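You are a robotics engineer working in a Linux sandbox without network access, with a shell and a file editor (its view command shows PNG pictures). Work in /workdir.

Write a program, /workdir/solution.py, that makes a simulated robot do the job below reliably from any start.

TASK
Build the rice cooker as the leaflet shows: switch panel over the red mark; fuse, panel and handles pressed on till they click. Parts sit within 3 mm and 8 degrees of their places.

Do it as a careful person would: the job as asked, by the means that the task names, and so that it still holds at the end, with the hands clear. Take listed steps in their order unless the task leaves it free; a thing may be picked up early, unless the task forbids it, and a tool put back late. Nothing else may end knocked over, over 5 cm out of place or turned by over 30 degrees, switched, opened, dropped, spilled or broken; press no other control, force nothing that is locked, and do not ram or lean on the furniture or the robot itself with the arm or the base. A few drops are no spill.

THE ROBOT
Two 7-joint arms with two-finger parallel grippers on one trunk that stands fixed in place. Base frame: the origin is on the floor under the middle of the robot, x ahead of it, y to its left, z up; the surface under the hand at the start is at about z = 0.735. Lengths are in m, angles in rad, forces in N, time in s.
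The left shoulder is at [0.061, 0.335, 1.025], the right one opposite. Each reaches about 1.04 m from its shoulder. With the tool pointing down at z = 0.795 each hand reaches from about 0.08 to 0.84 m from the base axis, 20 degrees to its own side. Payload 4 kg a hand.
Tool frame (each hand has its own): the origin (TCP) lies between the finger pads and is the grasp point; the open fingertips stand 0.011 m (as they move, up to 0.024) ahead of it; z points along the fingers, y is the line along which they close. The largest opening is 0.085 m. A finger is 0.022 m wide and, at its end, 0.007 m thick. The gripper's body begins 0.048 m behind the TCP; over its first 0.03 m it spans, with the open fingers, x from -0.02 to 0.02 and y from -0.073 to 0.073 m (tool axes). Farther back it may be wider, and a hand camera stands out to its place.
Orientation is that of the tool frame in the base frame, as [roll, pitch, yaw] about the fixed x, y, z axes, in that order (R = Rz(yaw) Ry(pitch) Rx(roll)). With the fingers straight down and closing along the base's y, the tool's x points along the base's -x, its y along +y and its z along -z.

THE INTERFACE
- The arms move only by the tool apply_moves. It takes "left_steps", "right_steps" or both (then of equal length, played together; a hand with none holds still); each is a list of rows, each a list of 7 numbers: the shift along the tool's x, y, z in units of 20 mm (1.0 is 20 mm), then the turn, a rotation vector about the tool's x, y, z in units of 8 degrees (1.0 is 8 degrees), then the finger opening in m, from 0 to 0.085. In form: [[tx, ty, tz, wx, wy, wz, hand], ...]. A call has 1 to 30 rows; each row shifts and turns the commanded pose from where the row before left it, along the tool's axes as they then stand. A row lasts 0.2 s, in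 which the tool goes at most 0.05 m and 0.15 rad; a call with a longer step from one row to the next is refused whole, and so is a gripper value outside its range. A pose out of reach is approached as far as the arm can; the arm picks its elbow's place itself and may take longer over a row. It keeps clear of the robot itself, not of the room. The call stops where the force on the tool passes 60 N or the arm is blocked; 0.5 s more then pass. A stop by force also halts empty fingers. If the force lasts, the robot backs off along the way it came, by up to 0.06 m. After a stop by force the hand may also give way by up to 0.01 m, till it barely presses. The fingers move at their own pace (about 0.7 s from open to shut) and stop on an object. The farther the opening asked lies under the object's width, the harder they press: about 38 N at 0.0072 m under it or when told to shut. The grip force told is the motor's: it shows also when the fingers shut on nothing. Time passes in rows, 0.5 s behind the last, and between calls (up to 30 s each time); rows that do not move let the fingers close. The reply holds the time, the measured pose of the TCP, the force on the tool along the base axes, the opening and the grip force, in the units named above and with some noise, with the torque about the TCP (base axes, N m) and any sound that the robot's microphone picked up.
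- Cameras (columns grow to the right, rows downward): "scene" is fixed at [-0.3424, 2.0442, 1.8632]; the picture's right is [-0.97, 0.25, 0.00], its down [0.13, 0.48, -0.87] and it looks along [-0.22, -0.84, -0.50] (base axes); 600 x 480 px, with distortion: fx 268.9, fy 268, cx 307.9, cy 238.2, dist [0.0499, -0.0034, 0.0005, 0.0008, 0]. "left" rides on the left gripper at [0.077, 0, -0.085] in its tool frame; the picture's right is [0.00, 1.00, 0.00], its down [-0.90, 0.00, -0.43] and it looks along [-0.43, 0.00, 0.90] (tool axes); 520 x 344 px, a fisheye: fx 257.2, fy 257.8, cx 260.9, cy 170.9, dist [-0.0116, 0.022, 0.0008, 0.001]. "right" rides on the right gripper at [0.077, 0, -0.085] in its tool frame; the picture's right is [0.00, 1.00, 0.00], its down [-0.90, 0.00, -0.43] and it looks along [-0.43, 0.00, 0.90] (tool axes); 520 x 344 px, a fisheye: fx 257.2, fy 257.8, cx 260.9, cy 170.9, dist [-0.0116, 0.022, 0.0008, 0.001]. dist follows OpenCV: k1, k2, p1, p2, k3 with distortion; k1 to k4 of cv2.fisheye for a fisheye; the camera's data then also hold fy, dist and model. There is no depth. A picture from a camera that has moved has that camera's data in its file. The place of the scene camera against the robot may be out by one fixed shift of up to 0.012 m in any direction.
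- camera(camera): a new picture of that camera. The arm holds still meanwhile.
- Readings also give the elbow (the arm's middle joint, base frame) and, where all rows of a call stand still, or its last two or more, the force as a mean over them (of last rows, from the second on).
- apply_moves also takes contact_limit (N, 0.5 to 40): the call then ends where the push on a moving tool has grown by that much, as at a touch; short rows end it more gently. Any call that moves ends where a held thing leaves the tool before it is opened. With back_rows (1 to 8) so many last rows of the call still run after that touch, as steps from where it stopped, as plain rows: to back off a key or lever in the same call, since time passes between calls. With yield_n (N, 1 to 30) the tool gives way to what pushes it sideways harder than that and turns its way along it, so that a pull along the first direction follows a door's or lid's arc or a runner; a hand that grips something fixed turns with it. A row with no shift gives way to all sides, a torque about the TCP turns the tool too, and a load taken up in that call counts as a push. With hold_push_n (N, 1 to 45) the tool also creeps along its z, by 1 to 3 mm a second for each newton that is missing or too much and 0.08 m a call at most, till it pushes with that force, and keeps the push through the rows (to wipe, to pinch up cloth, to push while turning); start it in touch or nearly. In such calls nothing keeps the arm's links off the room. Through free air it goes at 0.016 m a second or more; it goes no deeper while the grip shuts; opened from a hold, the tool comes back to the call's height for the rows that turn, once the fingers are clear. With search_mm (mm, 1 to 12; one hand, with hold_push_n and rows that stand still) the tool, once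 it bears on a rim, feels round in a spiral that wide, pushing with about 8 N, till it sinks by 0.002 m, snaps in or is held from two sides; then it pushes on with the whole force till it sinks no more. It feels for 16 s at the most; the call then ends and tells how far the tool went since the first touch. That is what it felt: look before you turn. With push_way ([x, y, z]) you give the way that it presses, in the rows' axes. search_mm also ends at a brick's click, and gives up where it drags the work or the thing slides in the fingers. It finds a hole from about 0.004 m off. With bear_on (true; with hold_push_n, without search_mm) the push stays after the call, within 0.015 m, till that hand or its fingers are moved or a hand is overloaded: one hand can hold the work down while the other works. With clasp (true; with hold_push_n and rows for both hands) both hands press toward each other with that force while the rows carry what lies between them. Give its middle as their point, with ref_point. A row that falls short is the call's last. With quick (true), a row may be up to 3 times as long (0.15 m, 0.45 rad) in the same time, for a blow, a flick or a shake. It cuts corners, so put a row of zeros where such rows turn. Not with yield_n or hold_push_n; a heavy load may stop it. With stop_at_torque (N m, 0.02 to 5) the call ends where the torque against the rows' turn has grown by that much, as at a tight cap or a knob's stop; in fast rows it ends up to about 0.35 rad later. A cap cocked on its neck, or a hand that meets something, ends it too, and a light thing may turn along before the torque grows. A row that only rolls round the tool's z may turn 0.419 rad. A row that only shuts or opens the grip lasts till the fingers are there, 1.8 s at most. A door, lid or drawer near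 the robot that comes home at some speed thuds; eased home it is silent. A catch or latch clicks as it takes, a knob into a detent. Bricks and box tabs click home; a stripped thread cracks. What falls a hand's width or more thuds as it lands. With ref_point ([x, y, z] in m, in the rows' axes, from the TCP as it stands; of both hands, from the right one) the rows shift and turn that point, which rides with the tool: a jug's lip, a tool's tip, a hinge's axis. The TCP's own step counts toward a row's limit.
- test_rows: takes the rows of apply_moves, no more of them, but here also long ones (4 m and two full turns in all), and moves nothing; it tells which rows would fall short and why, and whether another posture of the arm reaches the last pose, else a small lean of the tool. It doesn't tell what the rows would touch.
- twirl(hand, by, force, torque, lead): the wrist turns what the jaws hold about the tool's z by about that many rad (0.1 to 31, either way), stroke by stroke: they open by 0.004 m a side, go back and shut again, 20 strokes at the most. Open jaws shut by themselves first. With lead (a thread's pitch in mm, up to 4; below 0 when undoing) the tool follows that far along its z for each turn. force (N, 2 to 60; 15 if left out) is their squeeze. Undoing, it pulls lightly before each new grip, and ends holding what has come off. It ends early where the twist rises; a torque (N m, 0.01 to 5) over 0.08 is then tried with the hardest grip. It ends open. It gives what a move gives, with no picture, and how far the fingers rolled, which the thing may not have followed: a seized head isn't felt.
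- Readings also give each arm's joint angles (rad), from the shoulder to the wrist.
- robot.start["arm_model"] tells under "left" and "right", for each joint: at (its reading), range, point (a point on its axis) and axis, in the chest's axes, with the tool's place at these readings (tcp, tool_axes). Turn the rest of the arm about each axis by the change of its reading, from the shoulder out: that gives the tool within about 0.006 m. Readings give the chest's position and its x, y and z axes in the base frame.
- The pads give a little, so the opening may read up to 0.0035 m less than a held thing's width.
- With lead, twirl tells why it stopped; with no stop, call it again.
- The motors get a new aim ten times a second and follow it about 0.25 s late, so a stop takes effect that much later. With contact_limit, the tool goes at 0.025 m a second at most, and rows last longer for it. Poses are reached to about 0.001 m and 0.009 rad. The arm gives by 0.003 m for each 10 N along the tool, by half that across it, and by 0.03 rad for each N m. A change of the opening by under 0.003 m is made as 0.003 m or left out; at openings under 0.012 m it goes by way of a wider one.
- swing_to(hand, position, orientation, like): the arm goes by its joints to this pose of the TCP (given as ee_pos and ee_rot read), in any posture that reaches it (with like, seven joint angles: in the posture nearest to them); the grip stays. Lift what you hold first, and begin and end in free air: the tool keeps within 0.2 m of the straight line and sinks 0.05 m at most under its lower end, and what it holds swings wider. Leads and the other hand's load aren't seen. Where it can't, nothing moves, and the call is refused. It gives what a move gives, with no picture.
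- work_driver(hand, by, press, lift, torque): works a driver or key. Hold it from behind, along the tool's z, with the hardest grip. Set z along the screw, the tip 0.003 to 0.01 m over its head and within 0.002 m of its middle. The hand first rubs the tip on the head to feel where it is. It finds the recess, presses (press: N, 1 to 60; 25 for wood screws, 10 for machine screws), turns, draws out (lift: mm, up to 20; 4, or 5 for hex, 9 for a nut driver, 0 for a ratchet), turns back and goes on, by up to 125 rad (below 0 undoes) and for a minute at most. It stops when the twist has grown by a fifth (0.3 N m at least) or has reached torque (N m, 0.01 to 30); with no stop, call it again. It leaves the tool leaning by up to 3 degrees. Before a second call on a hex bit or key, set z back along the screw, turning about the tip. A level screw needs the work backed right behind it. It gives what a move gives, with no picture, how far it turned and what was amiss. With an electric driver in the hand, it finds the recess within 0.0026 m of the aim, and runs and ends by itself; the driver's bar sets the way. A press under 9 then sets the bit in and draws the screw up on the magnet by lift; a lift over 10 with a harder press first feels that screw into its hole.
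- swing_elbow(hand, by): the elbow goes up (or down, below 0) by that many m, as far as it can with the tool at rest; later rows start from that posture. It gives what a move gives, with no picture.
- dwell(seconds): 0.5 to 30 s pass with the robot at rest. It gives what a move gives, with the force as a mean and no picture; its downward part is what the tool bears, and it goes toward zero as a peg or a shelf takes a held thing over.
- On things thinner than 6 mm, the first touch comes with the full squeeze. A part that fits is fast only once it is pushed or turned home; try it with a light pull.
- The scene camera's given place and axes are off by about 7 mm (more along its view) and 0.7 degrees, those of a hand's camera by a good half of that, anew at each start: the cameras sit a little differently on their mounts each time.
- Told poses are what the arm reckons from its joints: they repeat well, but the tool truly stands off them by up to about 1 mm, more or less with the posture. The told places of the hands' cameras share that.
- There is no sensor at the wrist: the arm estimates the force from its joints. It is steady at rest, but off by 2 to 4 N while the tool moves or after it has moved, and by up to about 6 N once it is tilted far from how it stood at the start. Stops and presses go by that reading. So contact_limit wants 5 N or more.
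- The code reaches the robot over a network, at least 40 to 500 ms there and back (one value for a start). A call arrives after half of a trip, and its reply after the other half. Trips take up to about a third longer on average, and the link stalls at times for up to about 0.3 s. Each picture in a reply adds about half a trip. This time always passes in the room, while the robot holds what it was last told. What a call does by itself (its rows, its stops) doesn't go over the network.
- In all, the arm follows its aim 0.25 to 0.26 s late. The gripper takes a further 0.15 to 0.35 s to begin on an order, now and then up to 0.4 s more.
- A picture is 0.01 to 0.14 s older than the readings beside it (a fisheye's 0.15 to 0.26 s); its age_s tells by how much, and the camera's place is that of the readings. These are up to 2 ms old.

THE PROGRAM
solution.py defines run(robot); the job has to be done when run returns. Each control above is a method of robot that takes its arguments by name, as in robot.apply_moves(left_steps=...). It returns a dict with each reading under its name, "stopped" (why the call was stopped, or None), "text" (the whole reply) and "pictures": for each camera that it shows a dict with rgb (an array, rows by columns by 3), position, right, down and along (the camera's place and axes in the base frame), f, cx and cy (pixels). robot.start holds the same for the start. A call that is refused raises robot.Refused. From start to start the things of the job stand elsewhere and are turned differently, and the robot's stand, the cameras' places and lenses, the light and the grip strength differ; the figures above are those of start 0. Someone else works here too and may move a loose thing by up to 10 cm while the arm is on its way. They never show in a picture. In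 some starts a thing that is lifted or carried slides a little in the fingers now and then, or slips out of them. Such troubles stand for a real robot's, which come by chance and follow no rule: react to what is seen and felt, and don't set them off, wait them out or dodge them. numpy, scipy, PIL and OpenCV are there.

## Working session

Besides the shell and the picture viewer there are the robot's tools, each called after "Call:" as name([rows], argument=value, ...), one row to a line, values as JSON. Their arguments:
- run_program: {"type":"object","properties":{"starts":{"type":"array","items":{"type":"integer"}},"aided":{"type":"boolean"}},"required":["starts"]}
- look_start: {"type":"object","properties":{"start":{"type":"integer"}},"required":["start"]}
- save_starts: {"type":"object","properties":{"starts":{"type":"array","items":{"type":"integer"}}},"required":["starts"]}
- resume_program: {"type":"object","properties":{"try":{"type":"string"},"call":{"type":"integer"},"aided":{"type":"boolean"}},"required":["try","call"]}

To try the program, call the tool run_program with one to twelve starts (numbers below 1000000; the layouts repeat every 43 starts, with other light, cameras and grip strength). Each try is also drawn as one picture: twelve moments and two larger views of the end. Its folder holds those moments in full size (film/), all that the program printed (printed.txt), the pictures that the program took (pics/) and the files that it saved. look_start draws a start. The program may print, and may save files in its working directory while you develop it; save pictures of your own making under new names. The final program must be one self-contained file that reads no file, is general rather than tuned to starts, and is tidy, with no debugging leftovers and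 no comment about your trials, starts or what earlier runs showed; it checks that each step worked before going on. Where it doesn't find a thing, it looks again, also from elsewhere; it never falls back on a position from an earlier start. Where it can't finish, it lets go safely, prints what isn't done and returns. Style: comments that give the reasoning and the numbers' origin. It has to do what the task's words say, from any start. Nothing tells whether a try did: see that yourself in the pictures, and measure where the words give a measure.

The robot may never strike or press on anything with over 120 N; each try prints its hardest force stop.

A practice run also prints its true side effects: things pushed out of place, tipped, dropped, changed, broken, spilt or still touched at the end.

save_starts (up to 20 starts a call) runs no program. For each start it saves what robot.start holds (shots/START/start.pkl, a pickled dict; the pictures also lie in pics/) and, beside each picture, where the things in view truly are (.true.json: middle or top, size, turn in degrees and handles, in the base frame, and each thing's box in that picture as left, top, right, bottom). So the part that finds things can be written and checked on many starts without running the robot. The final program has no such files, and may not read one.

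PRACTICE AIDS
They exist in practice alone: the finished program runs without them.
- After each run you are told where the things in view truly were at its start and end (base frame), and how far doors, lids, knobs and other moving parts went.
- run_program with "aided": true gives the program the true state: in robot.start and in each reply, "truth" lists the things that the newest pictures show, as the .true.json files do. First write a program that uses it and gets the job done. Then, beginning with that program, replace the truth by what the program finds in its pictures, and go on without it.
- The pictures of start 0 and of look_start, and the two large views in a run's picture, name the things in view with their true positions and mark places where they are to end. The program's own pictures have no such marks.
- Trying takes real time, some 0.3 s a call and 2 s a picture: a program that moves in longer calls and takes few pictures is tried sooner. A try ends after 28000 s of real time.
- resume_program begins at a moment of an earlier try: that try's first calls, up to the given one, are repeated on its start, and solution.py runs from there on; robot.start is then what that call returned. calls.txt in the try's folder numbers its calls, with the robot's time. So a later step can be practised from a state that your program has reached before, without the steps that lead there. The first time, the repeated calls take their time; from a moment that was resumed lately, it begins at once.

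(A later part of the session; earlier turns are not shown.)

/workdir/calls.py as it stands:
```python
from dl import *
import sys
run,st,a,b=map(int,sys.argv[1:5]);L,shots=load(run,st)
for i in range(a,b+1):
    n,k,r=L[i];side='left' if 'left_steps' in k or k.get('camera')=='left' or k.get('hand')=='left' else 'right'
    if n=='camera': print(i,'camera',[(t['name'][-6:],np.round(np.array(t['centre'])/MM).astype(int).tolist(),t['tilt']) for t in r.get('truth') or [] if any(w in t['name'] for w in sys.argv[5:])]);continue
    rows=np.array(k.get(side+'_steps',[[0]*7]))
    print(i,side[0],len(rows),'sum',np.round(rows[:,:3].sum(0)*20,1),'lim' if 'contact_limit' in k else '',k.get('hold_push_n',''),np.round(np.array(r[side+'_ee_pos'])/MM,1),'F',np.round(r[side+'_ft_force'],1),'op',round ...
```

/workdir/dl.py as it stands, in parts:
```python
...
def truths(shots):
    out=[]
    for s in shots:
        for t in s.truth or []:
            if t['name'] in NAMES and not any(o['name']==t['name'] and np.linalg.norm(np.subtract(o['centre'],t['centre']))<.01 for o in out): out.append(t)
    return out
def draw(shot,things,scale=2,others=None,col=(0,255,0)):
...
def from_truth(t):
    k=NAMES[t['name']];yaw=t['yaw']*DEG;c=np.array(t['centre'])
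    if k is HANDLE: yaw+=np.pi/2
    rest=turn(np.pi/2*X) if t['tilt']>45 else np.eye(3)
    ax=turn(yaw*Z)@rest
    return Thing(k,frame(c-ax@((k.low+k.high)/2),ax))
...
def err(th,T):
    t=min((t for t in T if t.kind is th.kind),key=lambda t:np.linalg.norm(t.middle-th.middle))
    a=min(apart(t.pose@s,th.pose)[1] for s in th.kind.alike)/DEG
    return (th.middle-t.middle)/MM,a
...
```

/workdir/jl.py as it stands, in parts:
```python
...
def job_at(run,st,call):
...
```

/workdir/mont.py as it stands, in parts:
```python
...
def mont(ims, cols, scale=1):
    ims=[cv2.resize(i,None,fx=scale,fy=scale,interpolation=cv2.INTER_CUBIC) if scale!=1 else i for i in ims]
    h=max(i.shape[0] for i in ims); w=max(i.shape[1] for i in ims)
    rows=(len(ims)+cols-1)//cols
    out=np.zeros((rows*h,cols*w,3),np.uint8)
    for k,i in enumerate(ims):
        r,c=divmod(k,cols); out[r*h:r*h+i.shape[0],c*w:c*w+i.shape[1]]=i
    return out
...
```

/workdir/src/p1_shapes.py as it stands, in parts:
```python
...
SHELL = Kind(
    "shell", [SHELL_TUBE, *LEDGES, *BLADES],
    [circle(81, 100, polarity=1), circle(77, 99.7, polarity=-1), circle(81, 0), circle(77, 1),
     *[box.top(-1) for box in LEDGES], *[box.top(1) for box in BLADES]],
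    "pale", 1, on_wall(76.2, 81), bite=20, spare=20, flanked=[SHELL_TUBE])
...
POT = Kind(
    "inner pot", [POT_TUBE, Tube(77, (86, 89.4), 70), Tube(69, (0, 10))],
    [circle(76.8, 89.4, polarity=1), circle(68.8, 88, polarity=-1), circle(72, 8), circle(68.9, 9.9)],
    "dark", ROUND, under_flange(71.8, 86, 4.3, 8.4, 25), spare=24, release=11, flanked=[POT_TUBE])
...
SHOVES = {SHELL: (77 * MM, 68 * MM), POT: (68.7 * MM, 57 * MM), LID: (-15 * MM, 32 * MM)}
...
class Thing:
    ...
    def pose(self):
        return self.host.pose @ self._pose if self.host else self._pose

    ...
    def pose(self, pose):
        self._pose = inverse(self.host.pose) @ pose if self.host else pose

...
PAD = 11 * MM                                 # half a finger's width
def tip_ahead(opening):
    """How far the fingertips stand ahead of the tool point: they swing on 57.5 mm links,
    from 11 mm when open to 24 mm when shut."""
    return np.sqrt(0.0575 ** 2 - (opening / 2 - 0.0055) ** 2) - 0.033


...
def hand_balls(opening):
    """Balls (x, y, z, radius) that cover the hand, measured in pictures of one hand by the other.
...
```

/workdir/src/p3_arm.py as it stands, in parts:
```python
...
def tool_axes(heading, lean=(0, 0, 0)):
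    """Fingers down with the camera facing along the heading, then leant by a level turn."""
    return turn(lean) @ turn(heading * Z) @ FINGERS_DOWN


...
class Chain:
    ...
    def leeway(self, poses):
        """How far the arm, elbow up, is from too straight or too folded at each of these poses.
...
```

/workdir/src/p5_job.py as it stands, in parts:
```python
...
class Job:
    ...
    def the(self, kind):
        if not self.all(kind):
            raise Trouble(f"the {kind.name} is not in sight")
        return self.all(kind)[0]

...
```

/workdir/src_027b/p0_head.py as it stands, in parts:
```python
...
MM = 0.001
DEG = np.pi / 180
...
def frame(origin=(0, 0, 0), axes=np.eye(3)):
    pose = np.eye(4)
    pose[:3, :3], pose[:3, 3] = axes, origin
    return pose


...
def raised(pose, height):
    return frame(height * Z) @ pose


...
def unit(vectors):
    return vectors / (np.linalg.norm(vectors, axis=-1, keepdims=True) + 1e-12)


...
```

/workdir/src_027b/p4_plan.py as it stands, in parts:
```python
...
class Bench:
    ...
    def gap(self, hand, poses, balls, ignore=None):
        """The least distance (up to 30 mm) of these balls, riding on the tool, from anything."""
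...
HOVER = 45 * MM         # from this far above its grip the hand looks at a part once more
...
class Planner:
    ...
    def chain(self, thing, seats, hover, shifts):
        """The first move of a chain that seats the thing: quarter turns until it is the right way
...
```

```bash
cd /workdir && sed -n 311,620p src/p5_job.py; cat jl.py g.sh show.sh
```

```text
    def slide(self, hand, shot):
        """How far the load seems to have slid down between the pads."""
        thing, held = hand.load, shot.tool @ hand.hold
        with supposing(thing, held):
            sweep(thing, [shot], self.around(thing), {2: np.arange(0, -thing.kind.bite - MM / 2, -MM)})
            print("  slide", round((held[2, 3] - thing.pose[2, 3]) / MM))  #dev
            return held[2, 3] - thing.pose[2, 3]

    def sits(self, thing, host, seat, shot):
        """Whether the picture shows the thing in its seat. Seen at a slant, a part that has stayed
        too high seems shifted as well. The spring's coils never give a clean outline."""
        self.refit_host(host, shot)
        thing.pose = host.pose @ seat
        doubt = np.r_[2 * MM, 2 * MM, 0, 0, 0, 0 if thing.kind.round else 3 * DEG]
        shifts, swings = np.linspace(-6, 6, 11) * MM, np.linspace(-15, 15, 13) * DEG
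        fit = refit(thing, [shot], self.around(thing), doubt,
                    {0: shifts, 1: shifts, 5: [0] if thing.kind.round else swings})
        note("seat", thing, fit, host.pose @ seat, shot)  #dev
        off, twist = apart(thing.pose, host.pose @ seat)
        if only_look_alike(thing, [shot], self.around(thing)):
            thing.faces_known = False
            return False
        return fit.share > (CONVINCING if thing.kind is SPRING else CERTAIN) and off < SEATED and twist < 5 * DEG

    # ------------------------------------------------------------ taking and giving

    def take(self, move):
        thing, hand, grip = move.thing, move.hand, move.grip
        self.locate(thing, self.approach(hand, raised(thing.pose @ grip.pose, HOVER), grip.opening))
        pick = thing.pose @ grip.pose
        if self.bench.gap(hand, [pick], hand_balls(grip.opening), thing) < -2 * MM:
            raise Trouble(f"the {thing.kind.name} lies too near its neighbour for this grip")
        hand.ease_to(raised(pick, 30 * MM))
        hand.sink_to(pick[2, 3], 3 * MM)
        if hand.pose[2, 3] > pick[2, 3] + 3.5 * MM:       # nearer, they have only grazed the bench
            raise Trouble(f"the fingers met something over the {thing.kind.name}")
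        hand.grip(grip.width - 8 * MM)
        hand.width, hand.origin = grip.width, thing.pose
        if not hand.holds():
            raise Trouble(f"the fingers did not close on the {thing.kind.name}")
        self.handled.add(thing.kind)
        hand.load, hand.hold = thing, inverse(hand.pose) @ raised(thing.pose, GIVE)
        hand.hold[1, 3] -= (hand.hold @ grip.pose)[1, 3]  # the fingers have centred it
        hand.ease_to(raised(pick, 20 * MM), 4 * MM)
        self.refit_load(hand, hand.look())

    def let_go(self, hand):
        thing, hand.load = hand.load, None
        hand.grip(hand.opening + thing.kind.release)
        closing = hand.aim[:3, 1]                         # the fingers rise along their pads
        hand.ease_to(frame(HOVER * unit(Z - closing * closing[2])) @ hand.aim)
        if self.bench.gap(hand, [hand.aim], hand_balls(OPEN), thing) > 5 * MM:
            hand.grip(OPEN)

    def lower(self, hand, goal):
        """Lower the load slowly, so that the parts' chamfers have time to guide it.
        Returns how far it stays above the goal."""
        height = (goal @ inverse(hand.hold))[2, 3]
        hand.sink_to(height - GIVE, 1.1 * MM)
        print("  lower", round((hand.pose[2, 3] - height) / MM, 1), bool(hand.stopped))  #dev
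        return hand.pose[2, 3] - height

    def set_down(self, hand, goal):
        thing = hand.load
        self.travel(hand, raised(goal @ inverse(hand.hold), HOVER))
        hand.play([hand.aim] * 2)
        self.refit_load(hand, hand.look())
        hand.ease_to(raised(goal @ inverse(hand.hold), 14 * MM))
        self.lower(hand, goal)
        self.let_go(hand)
        thing.pose = goal
        self.locate(thing, hand.look())

    def shift(self, move):
        tell(move, False)  #dev
        self.take(move)
        self.set_down(move.hand, move.goal)

    def insert(self, hand, step, host, seat):
        """Line the load up over its seat and lower it until it is home. The chamfers are too
        blunt to guide a gripped part, so where it stays on the rim it is lifted and tried aside."""
        def over_seat(height):
            return raised(host.pose @ seat @ inverse(hand.hold), step.drop + height)

        if step.kind is PANEL:      # it comes down 3 mm from the wall: if swung, its foot would catch the rim
            self.travel(hand, hand.chain.drawn_in(over_seat(SHELL.high[2] + WIDE_BERTH)))
            hand.play([hand.aim] * 2)
            self.refit_load(hand, hand.look())
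        self.travel(hand, over_seat(step.hover))
        hand.clicked = False
        for trials in TRIALS:
            hand.ease_to(over_seat(step.hover))
            shot = hand.look()
            self.refit_load(hand, shot)
            self.refit_host(host, shot)
            slide = 0 if trials is TRIALS[0] else self.slide(hand, shot)
            height = step.hover - 4 * MM
            for trial in trials:
                hand.ease_to(frame(hand.aim[:3, :2] @ trial * (1, 1, 0)) @ over_seat(height))
                left = self.lower(hand, raised(host.pose @ seat, step.drop))
                if left < HOME + slide or hand.clicked:
                    print("  trial", np.round(trial / MM, 1)) if trials is not TRIALS[0] else 0  #dev
                    return
                height = left + 3 * MM
                hand.ease_to(raised(hand.aim, 3 * MM), 3 * MM)
            hand.ease_to(raised(hand.aim, 7 * MM), 3 * MM)
        raise Trouble(f"the {step.kind.name} does not go into its seat")

    def press_home(self, hand, host):
        """Press ever harder until it clicks; such catches take up to 30 N. The ledges overhang the
        base, so there the push leans inward by 0.3 of its force, or the cooker would tip."""
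        start, inward = hand.aim, unit((host.middle - hand.load.middle) * (1, 1, 0)) * (host.kind is SHELL)
        for force in (14, 18, 22, 27, 32, 38):
            if not hand.clicked:
                hand.push(force, frame(0.3 * force * SIDEWAYS * inward) @ start)
                print("  push", force, hand.clicked)  #dev
        hand.push(TOUCH, start)
        if not hand.clicked:
            raise Trouble(f"the {hand.load.kind.name} does not click")

    def seat(self, move, step, host):
        tell(move, True)  #dev
        thing, hand = move.thing, move.hand
        seat = inverse(host.pose) @ raised(move.goal, -step.drop)
        if host.kind is SHELL:                            # once in the hand, the part hides its seat
            above = raised(move.goal @ move.grip.pose, HOVER)
            self.refit_host(host, self.approach(hand, above, move.grip.opening))
        self.take(move)
        self.insert(hand, step, host, seat)
        if step.clicks:
            self.press_home(hand, host)
        self.let_go(hand)
        thing.pose = host.pose @ seat
        if step.clicks:
            return True
        return self.sits(thing, host, seat, hand.look()) and step.kind not in (POT, LID)

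    def shove(self, thing, way, length):
        """Push a seated thing this far with the side of the shut fingers."""
        def start():
            place = (radius - PAD - run_up) * way + (height + tip_ahead(0)) * Z
            return frame(thing.pose[:3, 3] + place, tool_axes(heading))

        (radius, height), run_up, along = SHOVES[thing.kind], 6 * MM, np.arctan2(way[1], way[0])
        for heading, hand in itertools.product((along, along + np.pi), (self.right, self.left)):
            if self.planner.visit(hand, hand.aim, hand.angles, start(), HOVER, 0) is not None:
                shot = self.approach(hand, raised(start(), HOVER), 0)
                with suppress(Trouble):                   # a tipped shell fits badly from so near
                    self.refit_host(thing, shot)
                hand.ease_to(raised(start(), HOVER))
                hand.sink_to(start()[2, 3], 3 * MM)
                if not hand.stopped:
                    hand.ease_to(frame((run_up + length) * way) @ start(), 1.5 * MM)
                    hand.ease_to(start())
                hand.ease_to(raised(start(), HOVER))
                return

    def offset(self, thing, guide):
        """The level way from the thing's axis to the guide's. It is taken from two opposite
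        sides, so that the errors of the camera and of the model's heights cancel."""
        ways = []
        for heading in (90, -90):
            shot = self.look_down(thing, heading)
            if shot:
                self.refit_host(thing, shot)
                self.refit_host(guide, shot, [Thing(brim, other.pose) for kind, brim in BRIMS.items()
                                              for other in self.all(kind)])
                ways.append((guide.pose - thing.pose)[:3, 3] * (1, 1, 0))
        if not ways:
            raise Trouble(f"the {thing.kind.name} cannot be seen from above")
        print("  centre", thing.kind.name, *np.round(np.array(ways)[:, :2] / MM, 1), np.round(np.mean(ways, axis=0)[:2] / MM, 1))  #dev
        return np.mean(ways, axis=0)

    def centre(self, thing, guide, allowed=CENTRED):
        """Push a thing that has play in its seat onto the guide's axis. Returns how far it stays off."""
        off, lost = self.offset(thing, guide), 0.5 * MM   # so much of a push goes into the arm's give
        for _ in range(4):
            if np.linalg.norm(off) > allowed:
                way = unit(off)
                self.shove(thing, way, np.linalg.norm(off) + lost)
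                off = self.offset(thing, guide)
                lost = np.clip(lost + 0.6 * off @ way, -MM, 2.5 * MM)
        return np.linalg.norm(off)

    # ------------------------------------------------------------ the steps

    def make_way_for_shell(self, seat):
        """The shell in its seat may bar the way to a handle or the panel: fetch those forward now."""
        for thing in self.all(HANDLE) + self.all(PANEL):
            self.read_faces(thing)
            for _ in range(3):
                with supposing(self.the(SHELL), seat):
                    if self.planner.liftable(thing, ROOMY):
                        break
                move = next(self.planner.set_downs(thing, levelled(thing.pose)), None) or self.planner.clearing(thing)
                if move:
                    self.shift(move)

    def mount(self, step):
        host = self.the(step.host)
        if step.kind is SHELL:
            self.make_way_for_shell(host.pose @ step.seat)
        loose = [thing for thing in self.all(step.kind) if thing.host is None]
        if not loose:
            raise Trouble(f"the {step.kind.name} is not in sight")
        thing = min(loose, key=lambda thing: np.linalg.norm(thing.middle - carry(host.pose, step.seat[:3, 3])))
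        if step.host is SHELL and step.kind is not LID and apart(thing.pose, host.pose @ step.seat)[0] > NEAR:
            # Pressing may have tipped the shell onto the base's lip; a push toward the middle
            # drops it back. The last and finest look is taken before the pot hides the plate.
            snapshot(self, step)  #dev
            self.centre(host, self.the(PLATE), CENTRED if step.kind is POT else SEATED)
        for _ in range(8):
            snapshot(self, step)  #dev
            if self.advance(thing, step, host):
                thing.host, thing.step = host, step
                thing.pose = host.pose @ nearest_seat(thing, step, host)
                return
        raise Trouble(f"the {thing.kind.name} cannot be brought into position")

    def advance(self, thing, step, host):
        """Do the next thing that brings a part to its seat. Returns whether it is there."""
        for hand in self.hands:
            hand.lift_elbow()
        self.read_faces(thing)
        seat = nearest_seat(thing, step, host)
        off, twist = apart(thing.pose, host.pose @ seat)
        if off < NEAR and twist < 8 * DEG and abs(thing.pose[2, 2]) > np.cos(3 * DEG) and not step.clicks:
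            if step.kind in (POT, LID):
                return self.centre(thing, host) < 2 * CENTRED
            # A second opinion, from elsewhere.
            shot = self.look_down(thing, 90) if step.kind in LARGE else self.look_at(thing, Z)
            if shot and self.sits(thing, host, seat, shot):
                return True
        seats = [raised(host.pose @ step.seat @ alike, step.drop) for alike in step.kind.alike]
        move = self.planner.next_move(thing, seats, step.hover)
        if any(move.goal is seat for seat in seats):
            return self.seat(move, step, host)
        self.shift(move)
        return False

    def stand_clear(self, hand):
        """After a mishap: put back what the hand still holds, let go, and rise straight up."""
        thing, shut_on_something = hand.load, hand.opening > hand.asked + 2.5 * MM
        if thing and shut_on_something:
            put, hand.width = hand.origin @ inverse(hand.hold), hand.opening
            self.travel(hand, raised(put, HOVER))
            hand.sink_to(put[2, 3] - 3 * MM, 2 * MM)
            self.let_go(hand)
            thing.pose = hand.origin
        elif thing:
            self.bench.things.remove(thing)
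            hand.load = None
        elif shut_on_something:
            hand.grip(hand.opening + 6 * MM)
        if hand.aim[2, 3] < BENCH_Z + OVER_ALL:
            hand.ease_to(hand.chain.drawn_in(raised(hand.aim, HOVER)))

    def build(self, mishaps):
        """Work through the leaflet. After a mishap the bench is looked over anew."""
        troubles, sure = Counter(), bool(self.bench.things)
        while self.steps_left() and troubles[self.steps_left()[0]] < TRIES:
            step = self.steps_left()[0]
            try:
                if not sure:
                    for hand in self.hands:
                        self.stand_clear(hand)
                    self.take_stock()
                    sure = True
                else:
                    self.mount(step)
            except mishaps as mishap:
                print(f"{mishap}; looking again")
                troubles[step] += 1
                sure = False

    def withdraw(self, mishaps):
        """Leave the work with empty hands, well clear of it."""
        for hand in self.hands:
            with suppress(*mishaps):
                self.stand_clear(hand)
            if hand.load:                                 # no way back: set it down right here
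                with suppress(*mishaps):
                    hand.sink_to(BENCH_Z, 2 * MM)
                    self.let_go(hand)
        for hand in sorted(self.hands, key=lambda hand: -hand.aim[2, 3]) if self.bench.furniture else []:
            with suppress(*mishaps):
                self.park(hand)


def run(robot):
    job, mishaps = Job(robot), (Trouble, robot.Refused)
    job.build(mishaps)
    job.withdraw(mishaps)
    left = [step.kind.name for step in job.steps_left()]
    print("Not mounted: " + ", ".join(left) if left else "The rice cooker is built.")
from dl import *
class Fake:
    def __init__(s,start): s.start=start
def job_at(run,st,call):
    d=glob.glob(f'/workdir/runs/{run:03d}_start{st}')[0]
    S=pickle.load(open(d+'/snaps.pkl','rb'));L,shots=load(run,st)
    ks=[k for k in S if k<=call];snap=S[max(ks) if ks else min(S)]
    job=Job(Fake(snap['start']));job.bench.furnish(snap['mat']);job.rounds=snap['rounds']
    job.bench.things[:]=[Thing(KINDS[t[0]],t[1]) for t in snap['things']]
    for kind in (BASE,SHELL,None):
        for thing,(_,pose,host,step,known) in zip(job.bench.things,snap['things']):
            if kind in (None,thing.kind):
                thing.host=None if host is None else job.bench.things[host]
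                thing.pose,thing.step,thing.faces_known=pose,None if step is None else STEPS[step],known
    r=next(r for n,k,r in L[call::-1] if 'left_ee_pos' in r and 'left_joint angles' in r)
    for h,v in zip(job.hands,snap['hands']):
        h.eye.error,h.eye.gain=v[2],v[3];h.read({'stopped':None,**r});h.aim=h.pose
    for s in shots: s.eye=job.left.eye if s.side=='left' else job.right.eye
    return job,L,shots
python f.py "$@" | grep -v "load post\|load fuse\|load handle\|load sensor\|load panel\|load arm\|load spring\|^The rice" | sed 's/np.float64//g; s/  */ /g; s/; looking again//' | cut -c1-150 | awk '/^\[/{h=$0;next}{if(h){print h;h=""};print}'
show () 
{ 
    awk -v a=$2 -v b=$3 '{ if (match($0,/\[[0-9]+\]/)) c=substr($0,RSTART+1,RLENGTH-2)+0; if (c>=a && c<=b) print }' runs/$1/dev.txt | grep -v -e '  check  (' -e still -e '    mark' | cut -c1-140
}
```

```bash
cd /workdir && cat dl.py src/dev.py; head -30 runs/031_start175/dev.txt | cut -c1-160; ls runs/031_start175
```

```text
from lib import *
import pickle,glob,time
from mont import mont
np.set_printoptions(precision=4,suppress=True,linewidth=200)
def load(run,start='*'):
    d=glob.glob(f'/workdir/runs/{run:03d}_start{start}')[0]
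    L=pickle.load(open(d+'/log.pkl','rb'))
    eyes={'left':Eye(),'right':Eye()};shots=[];last=None
    for i,(n,k,r) in enumerate(L):
        if 'left_opening' in r: last=r
        for h in('left','right'):
            if h in r.get('pictures',{}):
                s=Shot(r['pictures'][h],eyes[h],last[h+'_opening']);s.side=h;s.truth=r.get('truth');s.call=i;shots.append(s)
    return L,shots
NAMES={'rice cooker base':BASE,'ceramic post':POST,'switch arm':LEVER,'sensor spring':SPRING,'heating plate':PLATE,'pot sensor':SENSOR,'rice cooker shell':SHELL,'inner pot':POT,'rice cooker lid':LID,'thermal fuse':FUSE,'switch panel':PANEL,'side handle':HANDLE}
def truths(shots):
    out=[]
    for s in shots:
        for t in s.truth or []:
            if t['name'] in NAMES and not any(o['name']==t['name'] and np.linalg.norm(np.subtract(o['centre'],t['centre']))<.01 for o in out): out.append(t)
    return out
def draw(shot,things,scale=2,others=None,col=(0,255,0)):
    im=cv2.resize(shot.rgb[...,::-1],None,fx=scale,fy=scale,interpolation=cv2.INTER_CUBIC)
    for t in things:
        e=shot.edges_of(t,[o for o in (others or things) if o is not t])
        if len(e):
            for p in shot.project(carry(t.pose,e[:,:3])):
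                cv2.circle(im,tuple(np.round(((p+.5)*scale-.5)*16).astype(int)),10,col,-1,cv2.LINE_AA,4)
    return im

SURVEYS=[(9,2)]+[(10,s) for s in (0,3,4,5,14,15,17,18)]
def from_truth(t):
    k=NAMES[t['name']];yaw=t['yaw']*DEG;c=np.array(t['centre'])
    if k is HANDLE: yaw+=np.pi/2
    rest=turn(np.pi/2*X) if t['tilt']>45 else np.eye(3)
    ax=turn(yaw*Z)@rest
    return Thing(k,frame(c-ax@((k.low+k.high)/2),ax))
def on_bench(t):
    t.pose[2,3]+=BENCH_Z-carry(t.pose,t.kind.skin)[:,2].min();return t
def err(th,T):
    t=min((t for t in T if t.kind is th.kind),key=lambda t:np.linalg.norm(t.middle-th.middle))
    a=min(apart(t.pose@s,th.pose)[1] for s in th.kind.alike)/DEG
    return (th.middle-t.middle)/MM,a
def old(run,eyes):
    log,_=pickle.load(open(f'/workdir/runs/{run:03d}_start0/log.pkl','rb'));out=[]
    for name,cam,pic,rd,tr in log:
        s=Shot(pic,eyes[cam],rd[cam+'_opening']);s.name=name;s.side=cam;s.truth=tr;out.append(s)
    return out
def crop(shot,things,centre,half=70,scale=4,others=None,gamma=1,dots=True):
    c=shot.project(np.array(centre)); x0,y0=int(c[0])-half,int(c[1])-half
    M=np.array([[scale,0,-scale*x0+(scale-1)/2],[0,scale,-scale*y0+(scale-1)/2]],float)
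    im=cv2.warpAffine((255*(shot.rgb[...,::-1]/255)**gamma).astype(np.uint8),M,(2*half*scale,)*2,flags=cv2.INTER_CUBIC)
    for t in things if dots else []:
        e=shot.edges_of(t,[o for o in (others or things) if o is not t])
        if len(e):
            for p in shot.project(carry(t.pose,e[:,:3])):
                cv2.circle(im,tuple(np.round((M@[*p,1])*16).astype(int)),14,(0,255,0),-1,cv2.LINE_AA,4)
    return im
KINDS={k.name:k for k in COUNTS}
def notes(run,start='*'):
    d=glob.glob(f'/workdir/runs/{run:03d}_start{start}')[0]
    return pickle.load(open(d+'/notes.pkl','rb'))
def shot_at(shots,call): return next(s for s in shots if s.call==call)
def tr(s,name): return [(t['centre'],t['yaw'],t['tilt'],t['foot_top_z']) for t in s.truth if name in t['name']]


# ================================================================ development hooks (not in the final file)
import pickle, traceback, time
LOG = []
NOTES = []
NAMES = {'rice cooker base': BASE, 'ceramic post': POST, 'switch arm': LEVER, 'sensor spring': SPRING,
         'heating plate': PLATE, 'pot sensor': SENSOR, 'rice cooker shell': SHELL, 'inner pot': POT,
         'rice cooker lid': LID, 'thermal fuse': FUSE, 'switch panel': PANEL, 'side handle': HANDLE}


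class Spy:
    def __init__(self, robot):
        self._robot, self.start, self.Refused = robot, robot.start, robot.Refused
        self.calls = 0
        self.last = robot.start
        self.now = robot.start.get("time_s", 0)
        self.truth = robot.start.get("truth") or []
        LOG.append(("start", {}, robot.start))

    def __getattr__(self, name):
        def call(**kw):
            reply = getattr(self._robot, name)(**kw)
            self.calls += 1
            self.last = reply
            self.now = reply.get("time_s", self.now)
            if name == "camera":
                self.truth = reply.get("truth") or []
            LOG.append((name, kw, reply))
            extra = {k: v for k, v in reply.items() if k not in KNOWN and not k.startswith(("left", "right", "chest", "stopped in"))}
            why = reply.get("stopped") or ""
            if why and "changed by as much" not in why:
                extra["open"] = reply.get("left_opening"), reply.get("right_opening")
            if "changed by as much as was asked" in why:
                why = ""
            if extra or why:
                print(f"    [{self.calls}] {name}", why, extra or "")
            return reply
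        return call


KNOWN = {"stopped", "text", "time_s", "truth", "pictures", "taken"}


def against_truth(thing, axes=np.eye(3)):
    kind = thing.kind
    centre = carry(thing.pose, (kind.low + kind.high) / 2)
    same = [t for t in SPY.truth if NAMES.get(t["name"]) is kind]
    if not same:
        return ""
    t = min(same, key=lambda t: np.linalg.norm(t["centre"] - centre))
    return f"| t-e {np.round((t['centre'] - centre) @ axes / MM, 1)} tilt {t['tilt']}"


def faces_truth(thing):
    for t in SPY.truth:
        if NAMES.get(t["name"]) is thing.kind:
            axes = turn(t["yaw"] * DEG * Z) @ turn(t["tilt"] * DEG * X)
            return f"z agree {axes[:, 2] @ thing.pose[:3, 2]:.1f} y agree {axes[:, 1] @ thing.pose[:3, 1]:.1f}"


def found_note(thing, share):
    if JOB.rounds > 1 or share < 0.6:
        print(f"  found {thing.kind.name} {share:.2f}", np.round(thing.middle / MM), np.round(thing.pose[2, :3]))


def note(tag, thing, fit, before, shot, axes=np.eye(3)):
    move = (thing.middle - carry(before, thing.kind.middle)) @ axes / MM
    twist = turn_vector(thing.pose[:3, :3] @ before[:3, :3].T) @ axes / DEG
    print(f"  [{SPY.calls}] {tag} {thing.kind.name.split()[-1]} {fit.share:.2f}/{fit.count} d{np.round(move, 1)} r{np.round(twist, 1)}",
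          against_truth(thing, axes))
    NOTES.append((SPY.calls, tag, thing.kind.name, thing.pose, before, shot.eye.error,
                  [(t.kind.name, t.pose) for t in JOB.bench.things if t is not thing], shot.eye.gain, tuple(fit)))


def tell(move, final):
    thing = move.thing
    pick, put = thing.pose @ move.grip.pose, move.goal @ move.grip.pose
    (h0, l0), (h1, l1) = heading_and_lean(pick), heading_and_lean(put)
    print(f"[{SPY.calls}] t={SPY.now:.0f} {thing.kind.name} {'SEAT' if final else 'down'} {move.hand.side} w{move.grip.width / MM:.0f}",
          np.round(thing.middle / MM), f"h{h0 / DEG:.0f} l{np.linalg.norm(l0) / DEG:.0f} ->", np.round(move.goal[:3, 3] / MM),
          f"h{h1 / DEG:.0f} l{np.linalg.norm(l1) / DEG:.0f}")


SNAPS = {}
RESUME = None


def snapshot(job, step):
    things = job.bench.things
    SNAPS[SPY.calls] = dict(
        step=[s is step for s in STEPS].index(True), mat=job.bench.mat, start={k: v for k, v in FIRST.items() if k != "truth"}, rounds=job.rounds,
        things=[(t.kind.name, t.pose, things.index(t.host) if t.host else None, STEPS.index(t.step) if t.step else None, t.faces_known) for t in things],
        hands=[(h.aim, h.asked, h.eye.error, h.eye.gain, h.pose, h.angles, h.opening) for h in job.hands])


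def restore(robot, snap):
    global JOB, FIRST
    FIRST = robot.start = snap["start"]
    job = Job(robot)
    kinds = {k.name: k for k in COUNTS}
    job.bench.furnish(snap["mat"])
    job.rounds = snap["rounds"]
    job.bench.things[:] = [Thing(kinds[t[0]], t[1]) for t in snap["things"]]
    for kind in (BASE, SHELL, None):
      for thing, (_, pose, host, step, known) in zip(job.bench.things, snap["things"]):
        if kind in (None, thing.kind):
            thing.host = None if host is None else job.bench.things[host]
            thing.pose, thing.step, thing.faces_known = pose, None if step is None else STEPS[step], known
    for h, values in zip(job.hands, snap["hands"]):
        h.aim, h.asked, h.eye.error, h.eye.gain, h.pose, h.angles, h.opening = values
    return job, STEPS[snap["step"]:]


def experiment(job, steps):
    job.build((Trouble,))
    job.withdraw((Trouble,))


_run = run
_init = Job.__init__


def _new_init(self, robot):
    global JOB
    JOB = self
    _init(self, robot)


Job.__init__ = _new_init


def run(robot):
    global SPY
    global FIRST
    SPY = Spy(robot)
    FIRST = robot.start
    np.set_printoptions(precision=4, suppress=True, linewidth=200)
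    import builtins
    out = open("dev.txt", "w")
    real = builtins.print
    globals()["print"] = lambda *a, **k: (real(*a, **k, file=out), out.flush())
    try:
        if RESUME:
            SPY.calls = RESUME[1]
            experiment(*restore(SPY, pickle.load(open(f"/workdir/runs/{RESUME[0]}/snaps.pkl", "rb"))[RESUME[1]]))
        else:
            _run(SPY)
    except Exception:
        print(traceback.format_exc())
        real(traceback.format_exc()[-200:])
    real("end", SPY.calls, round(SPY.now), "left", len(JOB.steps_left()))
    with open("log.pkl", "wb") as f:
        pickle.dump(LOG, f)
    with open("notes.pkl", "wb") as f:
        pickle.dump(NOTES, f)
    with open("snaps.pkl", "wb") as f:
        pickle.dump(SNAPS, f)
   still shell [   0.54 1573.  ]
   still base [   0.65 1698.  ]
   still inner pot [  0.86 947.  ]
   still lid [  0.84 719.  ]
   still heating plate [  0.68 816.  ]
   still base [   0.6 1851. ]
   still inner pot [   0.82 1094.  ]
   still lid [  0.9 719. ]
   still heating plate [  0.65 935.  ]
   still switch panel [  0.85 527.  ]
   still thermal fuse [  0.73 340.  ]
   still switch arm [  0.64 435.  ]
   still side handle [  0.92 510.  ]
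   still side handle [  0.71 485.  ]
   still pot sensor [  0.78 424.  ]
   still sensor spring [  0.71 248.  ]
   still ceramic post [  0.74 323.  ]
   still ceramic post [  0.62 329.  ]
   still ceramic post [  0.75 328.  ]
  search shell [(0.41, 693, 160, 785, 0), (0.07, 681, 95, 785, 0)]
  found shell 0.41 [693. 160. 785.] [0. 0. 1.]
  search base [(0.6, 606, -80, 748, 0)]
  found base 0.60 [606. -80. 748.] [0. 0. 1.]
[41] t=107 ceramic post SEAT right w15 [ 480. -180.  746.] h90 l0 -> [648. -85. 743.] h83 l0
  check  (7)
  [48] loose post 0.86/63 d[ 0.3 -0.8  0. ] r[0. 0. 0.] | t-e [ 0. -0.  0.] tilt 0
  [53] load post 0.92/50 d[ 0.  -0.3 -0. ] r[-0. -0.  0.] | t-e [0.1 0.7 0.4] tilt 0
  [58] load post 0.77/44 d[-0.  -0.3 -0. ] r[0. 0. 0.] | t-e [-0.3  0.1  0.3] tilt 0
  [58] host base 0.88/226 d[-0.2 -0.4  0. ] r[0. 0. 0.] | t-e [-1.  -0.3  0. ] tilt 0
  lower 0.7 False
calls.txt
dev.txt
film
film.png
log.pkl
notes.pkl
pics
printed.txt
snaps.pkl
solution.py
```

```bash
cd /workdir && grep -n "centre\|looking" runs/031_start180/dev.txt | head -40 | cut -c1-160; cat see2.py
```

```text
152:  centre shell [ 0.2 -0.5] [0.2 1.6] [0.2 0.6]
172:  centre shell [ 0.6 -1.4] [1.2 0.3] [ 0.9 -0.5]
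192:  centre shell [ 0.3 -0.3] [0.2 1.4] [0.3 0.6]
204:the right hand has no clear way; looking again
215:  centre shell [0.1 0.2] [0.2 1.4] [0.2 0.8]
244:  centre shell [ 0.9 -0.9] [0.9 0.6] [ 0.9 -0.2]
251:  centre shell [ 1.1 -1.1] [0.8 0.6] [ 1.  -0.2]
260:  centre shell [ 0.3 -0.9] [0.3 0.7] [ 0.3 -0.1]
278:  centre inner pot [2.1 0.7] [1.5 0.8] [1.8 0.7]
285:  centre inner pot [1.9 1.1] [1.7 0.9] [1.8 1. ]
292:  centre inner pot [2.  0.8] [1.4 0.7] [1.7 0.8]
299:  centre inner pot [1.9 0.9] [1.6 0.9] [1.8 0.9]
306:  centre inner pot [1.8 0.9] [1.5 0.7] [1.6 0.8]
313:  centre inner pot [2.  0.9] [1.5 0.8] [1.7 0.8]
320:  centre inner pot [1.9 1. ] [1.6 0.9] [1.7 0.9]
327:  centre inner pot [1.9 0.7] [1.4 0.8] [1.7 0.8]
334:  centre inner pot [1.9 0.7] [1.5 0.8] [1.7 0.7]
341:  centre inner pot [1.9 0.9] [1.5 0.8] [1.7 0.9]
348:  centre inner pot [2.  0.7] [1.4 0.6] [1.7 0.7]
355:  centre inner pot [1.9 0.7] [1.6 0.8] [1.7 0.8]
362:  centre inner pot [1.9 0.7] [1.6 0.7] [1.8 0.7]
369:  centre inner pot [1.9 1. ] [1.8 0.8] [1.9 0.9]
376:  centre inner pot [1.9 0.9] [1.5 0.8] [1.7 0.8]
383:  centre inner pot [1.9 1. ] [1.5 0.8] [1.7 0.9]
390:  centre inner pot [1.9 0.7] [1.6 0.8] [1.7 0.8]
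397:  centre inner pot [2.  0.9] [1.5 0.8] [1.7 0.9]
404:  centre inner pot [1.8 0.9] [1.3 0.7] [1.6 0.8]
411:  centre inner pot [2.  0.7] [1.5 0.9] [1.8 0.8]
418:  centre inner pot [1.9 0.9] [1.5 0.9] [1.7 0.9]
425:  centre inner pot [2.  0.8] [1.5 0.9] [1.7 0.8]
432:  centre inner pot [1.9 1. ] [1.5 0.7] [1.7 0.8]
439:  centre inner pot [1.9 1. ] [1.5 0.8] [1.7 0.9]
446:  centre inner pot [2.  0.8] [1.7 0.7] [1.8 0.8]
453:  centre inner pot [2.  0.7] [1.7 0.8] [1.8 0.8]
460:  centre inner pot [1.9 1. ] [1.6 0.9] [1.7 0.9]
467:  centre inner pot [1.9 0.8] [1.5 0.7] [1.7 0.8]
474:  centre inner pot [1.9 0.8] [1.4 0.7] [1.6 0.8]
481:  centre inner pot [1.9 0.9] [1.6 0.7] [1.7 0.8]
488:  centre inner pot [1.9 0.9] [1.4 0.9] [1.6 0.9]
495:  centre inner pot [2.  0.9] [1.7 0.9] [1.8 0.9]
from see import *
# whole pictures with edge dots of the fitted thing
def whole(s,th,others,scale=1.5,gamma=.8):
    im=cv2.resize((255*(s.rgb[...,::-1]/255)**gamma).astype(np.uint8),None,fx=scale,fy=scale,interpolation=cv2.INTER_CUBIC)
    e=s.edges_of(th,others)
    if len(e):
        px,nm=s.outline(th.pose,e);off,stg=snap(s.tones(th.kind),px,nm,e[:,6],1.5)
        for p,o,g in zip(px,off,stg):
            col=(0,255,0) if abs(o)<1.1 and g>FAINT else (0,0,255) if g<=FAINT else (255,0,255)
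            cv2.circle(im,tuple(np.round(((p+.5)*scale-.5)*16).astype(int)),24,col,-1,cv2.LINE_AA,4)
    return im
if __name__=='__main__':
    ims=[]
    for a in sys.argv[1:]:
        run,st,call,*tag=a.split(':')
        s,th,others,n=scene(int(run),int(st),int(call),*tag)
        im=whole(s,th,others);cv2.putText(im,f"{a} {n[8][0]:.2f}",(44,14),0,.5,(0,255,255));ims.append(im)
    cv2.imwrite('v/a.png',mont(ims,2))
```

```bash
cd /workdir && sed -n 262,294p runs/031_start180/dev.txt | cut -c1-160; python calls.py 31 180 $(sed -n 278p runs/031_start180/dev.txt >/dev/null; sed -n 277p runs/031_start180/dev.txt | grep -o '\[[0-9]*\]' | head -1 | tr -d '[]') $(( $(sed -n 277p runs/031_start180/dev.txt | grep -o '\[[0-9]*\]' | head -1 | tr -d '[]') + 22 )) | cut -c1-200
```

```text
  check  (0)
  [664] host shell 0.76/368 d[-0.   0.3  0. ] r[0.  0.  0.2] | t-e [0.3 0.7 0. ] tilt 0
  check  (1)
  [669] loose pot 0.89/252 d[-1.5  3.3  0. ] r[0. 0. 0.] | t-e [ 0.9 -0.9  0.3] tilt 0
  [674] load pot 0.92/195 d[-0.1 -0.6  1.6] r[0.7 0.2 0. ] | t-e [-0.3  0.9  0. ] tilt 1
  [679] load pot 0.71/196 d[ 0.  -0.3  0.8] r[0.2 0.2 0. ] | t-e [ 0.   0.1 -1. ] tilt 1
  [679] host shell 0.86/332 d[ 0.2 -0.2  0. ] r[ 0.   0.  -0.1] | t-e [0.1 0.8 0. ] tilt 0
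  lower -1.9 False
  [687] host shell 0.72/369 d[-0.5  0.2  0. ] r[0. 0. 0.] | t-e [0.5 0.6 0. ] tilt 0
  [687] seat pot 0.75/216 d[-2.3 -0.1  0. ] r[0. 0. 0.] | t-e [ 1.5 -0.8 -0.7] tilt 0
  check  (1)
  [693] host pot 0.92/270 d[ 0.8 -0.8  0. ] r[ 0.  0. -0.] | t-e [ 0.6  0.1 -0.7] tilt 0
  [693] host shell 0.95/56 d[ 0.5 -0.2  0. ] r[ 0.   0.  -0.3] | t-e [-0.   0.8  0. ] tilt 0
  check  (1)
  [698] host pot 0.79/270 d[0.1 0.2 0. ] r[ 0.  0. -0.] | t-e [ 0.5 -0.1 -0.7] tilt 0
  [698] host shell 0.79/62 d[-0.4  0.3  0. ] r[0. 0. 0.] | t-e [0.4 0.5 0. ] tilt 0
  centre inner pot [2.1 0.7] [1.5 0.8] [1.8 0.7]
  check  (1)
  [703] host pot 0.91/270 d[ 0.4 -0.1  0. ] r[ 0.  0. -0.] | t-e [ 0.1  0.  -0.7] tilt 0
  [703] host shell 0.96/55 d[0.7 0.1 0. ] r[ 0.  0. -0.] | t-e [-0.3  0.3  0. ] tilt 0
  check  (1)
  [708] host pot 0.81/270 d[-0.2  0.4  0. ] r[ 0.  0. -0.] | t-e [ 0.4 -0.3 -0.7] tilt 0
  [708] host shell 0.83/59 d[-0.4  0.2  0. ] r[ 0.  0. -0.] | t-e [0.1 0.2 0. ] tilt 0
  centre inner pot [1.9 1.1] [1.7 0.9] [1.8 1. ]
  check  (1)
  [713] host pot 0.91/270 d[-0.1 -0.4  0. ] r[ 0.  0. -0.] | t-e [ 0.5  0.  -0.7] tilt 0
  [713] host shell 0.93/54 d[ 0.1 -0.5  0. ] r[0.  0.  0.1] | t-e [-0.   0.6  0. ] tilt 0
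  check  (1)
  [718] host pot 0.80/270 d[0.1 0.2 0. ] r[ 0.  0. -0.] | t-e [ 0.4 -0.2 -0.7] tilt 0
  [718] host shell 0.75/60 d[-0.4  0.1  0. ] r[ 0.  0. -0.] | t-e [0.3 0.5 0. ] tilt 0
  centre inner pot [2.  0.8] [1.4 0.7] [1.7 0.8]
  check  (1)
  [723] host pot 0.94/270 d[-0.2 -0.1  0. ] r[ 0.  0. -0.] | t-e [ 0.5 -0.1 -0.7] tilt 0
698 camera []
699 r 23 sum [  1.9 -25.5   0.2]   [666.6 -74.  954.2] F [-1.3 -1.1  2.3] op 85.2 0  
700 camera []
701 r 1 sum [-0.   0.   0.2]   [666.5 -74.5 953.8] F [-1.2 -0.3  2.2] op 85.2 0  
702 r 2 sum [0. 0. 0.]   [666.5 -74.5 953.8] F [-1.2 -0.3  2.2] op 85.2 0  
703 camera []
704 r 23 sum [ 2.  25.3  0.2]   [ 666.6 -115.   953.4] F [0.  0.2 2.6] op 85.2 0  
705 camera []
706 r 1 sum [0.2 0.1 0. ]   [ 666.6 -114.8  952.9] F [-0.1  0.2  2.5] op 85.2 0  
707 r 2 sum [0. 0. 0.]   [ 666.6 -114.8  953.1] F [-0.1  0.2  2.6] op 85.2 0  
708 camera []
709 r 23 sum [  1.7 -25.9  -0.1]   [666.5 -73.  953.2] F [ 1.  -0.7  3.3] op 85.2 0  
710 camera []
711 r 1 sum [ 0.2 -0.  -0.1]   [666.5 -73.3 953.4] F [ 0.9 -0.7  3.3] op 85.2 0  
712 r 2 sum [0. 0. 0.]   [666.5 -73.3 953.3] F [ 1.  -0.6  3.3] op 85.2 0  
713 camera []
714 r 23 sum [ 1.7 25.8 -0. ]   [ 666.5 -114.   953.7] F [0.1 1.3 1.6] op 85.2 0  
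715 camera []
716 r 1 sum [-0.  -0.   0.1]   [ 666.5 -114.   953.6] F [0.  1.5 1.6] op 85.2 0  
717 r 2 sum [0. 0. 0.]   [ 666.5 -114.   953.7] F [0.1 1.5 1.5] op 85.2 0  
718 camera []
719 r 23 sum [  1.8 -25.5   0.1]   [666.8 -73.7 953.1] F [-0.8 -1.8  3. ] op 85.2 0  
720 camera []
```

View /workdir/runs/031_start175/film.png

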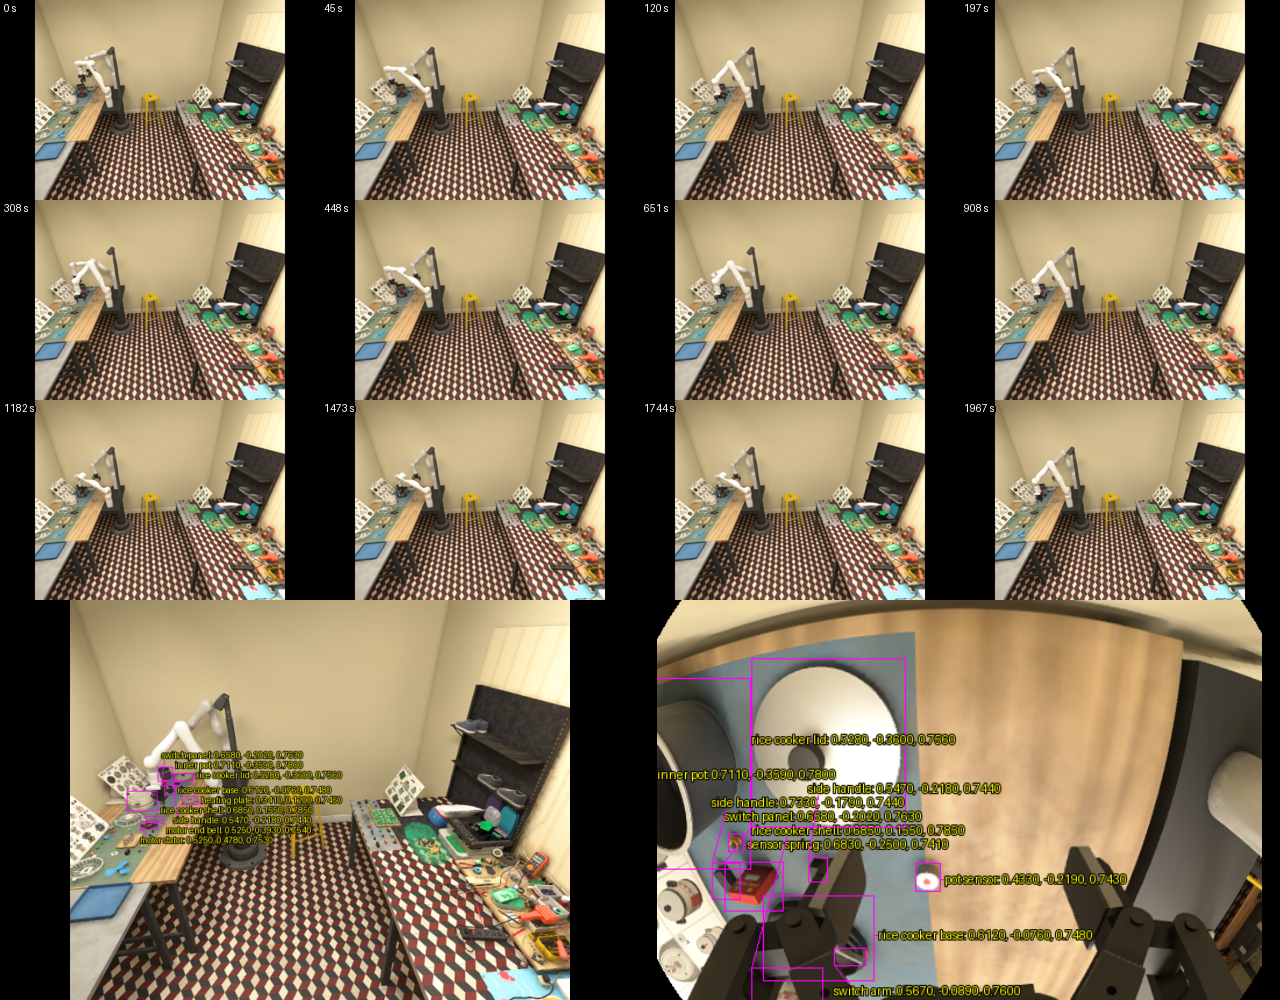

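```bash
cd /workdir && cat > t70.py <<'E'
from jl import *
job,L,shots=job_at(31,180,698)
pot=job.the(POT);print(pot.pose[:3,3],job.the(SHELL).pose[:3,3], job.bench.mat[:3,3])
way=unit(np.array([1.8,.8,0]))
radius,height=SHOVES[POT]
along=np.arctan2(way[1],way[0])
for heading,hand in itertools.product((along,along+np.pi),(job.right,job.left)):
    place=(radius-PAD-6*MM)*way+(height+tip_ahead(0))*Z
    st=frame(pot.pose[:3,3]+place,tool_axes(heading))
    above=raised(st,HOVER)
    print(hand.side,round(heading/DEG),st[:3,3],'lee',hand.chain.leeway(st),hand.chain.leeway(above),'gap',job.bench.gap(hand,[above],hand_balls(0)),job.bench.gap(hand,[st],hand_balls(0)),
      job.bench.way(hand,hand.aim,hand.angles,above,0) is not None)
E
python t70.py
cat > t71.py <<'E'
from jl import *
job,L,shots=job_at(31,175,41)
for h in job.hands: print(h.side,h.eye.error[:3]/MM,h.eye.error[3:]/DEG,h.eye.gain)
T=[from_truth(t) for t in truths(shots[:18])]
for th in job.bench.things: print(th.kind.name,err(th,T))
ims=[draw(s,job.bench.things,1.3) for s in shots[:10]]
cv2.imwrite('v/a.png',mont(ims[:6],2))
E
python t71.py
```

```text
[ 0.6655 -0.0932  0.774 ] [ 0.6679 -0.0932  0.751 ] [ 0.67  -0.11   0.735]
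right 24 [ 0.7128 -0.0722  0.8552] lee 0.005421617208750451 -0.004696731983994562 gap 0.014370611110900612 0.004456011954449127 False
left 24 [ 0.7128 -0.0722  0.8552] lee -0.05618476325385213 -0.06551496255771694 gap 0.014370611110900612 0.004456011954449127 False
right 204 [ 0.7128 -0.0722  0.8552] lee 0.005421617208750451 -0.004696731983994562 gap 0.014370611110900612 0.004456011954449127 False
left 204 [ 0.7128 -0.0722  0.8552] lee -0.05618476325385213 -0.06551496255771694 gap 0.014370611110900612 0.004456011954449127 False
left [-1.3243  1.4755 -9.7401] [-0.0391  0.4499  0.1664] [0.7153 0.8079 0.9272]
right [-1.8857  0.7319  1.1051] [-0.4559  0.0946 -0.0642] [0.5765 0.6854 0.8092]
inner pot (array([-0.5588,  0.9297, -0.3   ]), np.float64(1.0521151830567714))
lid (array([0.3979, 1.3546, 0.    ]), np.float64(0.05840279864883631))
heating plate (array([ 4.1313,  0.1793, -0.5   ]), np.float64(0.15847966238525427))
switch panel (array([0.8367, 0.1048, 0.    ]), np.float64(0.7855667734449586))
thermal fuse (array([-0.9683,  0.0131,  0.    ]), np.float64(179.26543186133327))
switch arm (array([2.1108, 3.0935, 0.    ]), np.float64(0.09657145790701745))
side handle (array([ 0.6076,  0.9901, -0.5   ]), np.float64(1.0833753425122536))
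side handle (array([-0.1701, -0.3335, -0.5   ]), np.float64(0.4793775227216225))
pot sensor (array([0.1619, 1.4244, 0.    ]), np.float64(1.999999999999765))
sensor spring (array([0.235, 0.433, 0.   ]), np.float64(6.000000000000026))
ceramic post (array([0.4848, 1.5259, 0.    ]), np.float64(6.000000000000026))
ceramic post (array([0.8941, 1.1836, 0.    ]), np.float64(5.000000000000138))
ceramic post (array([-0.3788,  0.8258,  0.    ]), np.float64(4.999999999999992))
shell (array([-1.549 ,  3.3107,  0.    ]), np.float64(3.3616599080046066))
base (array([1.2113, 0.6562, 0.    ]), np.float64(0.8006396406519084))
```

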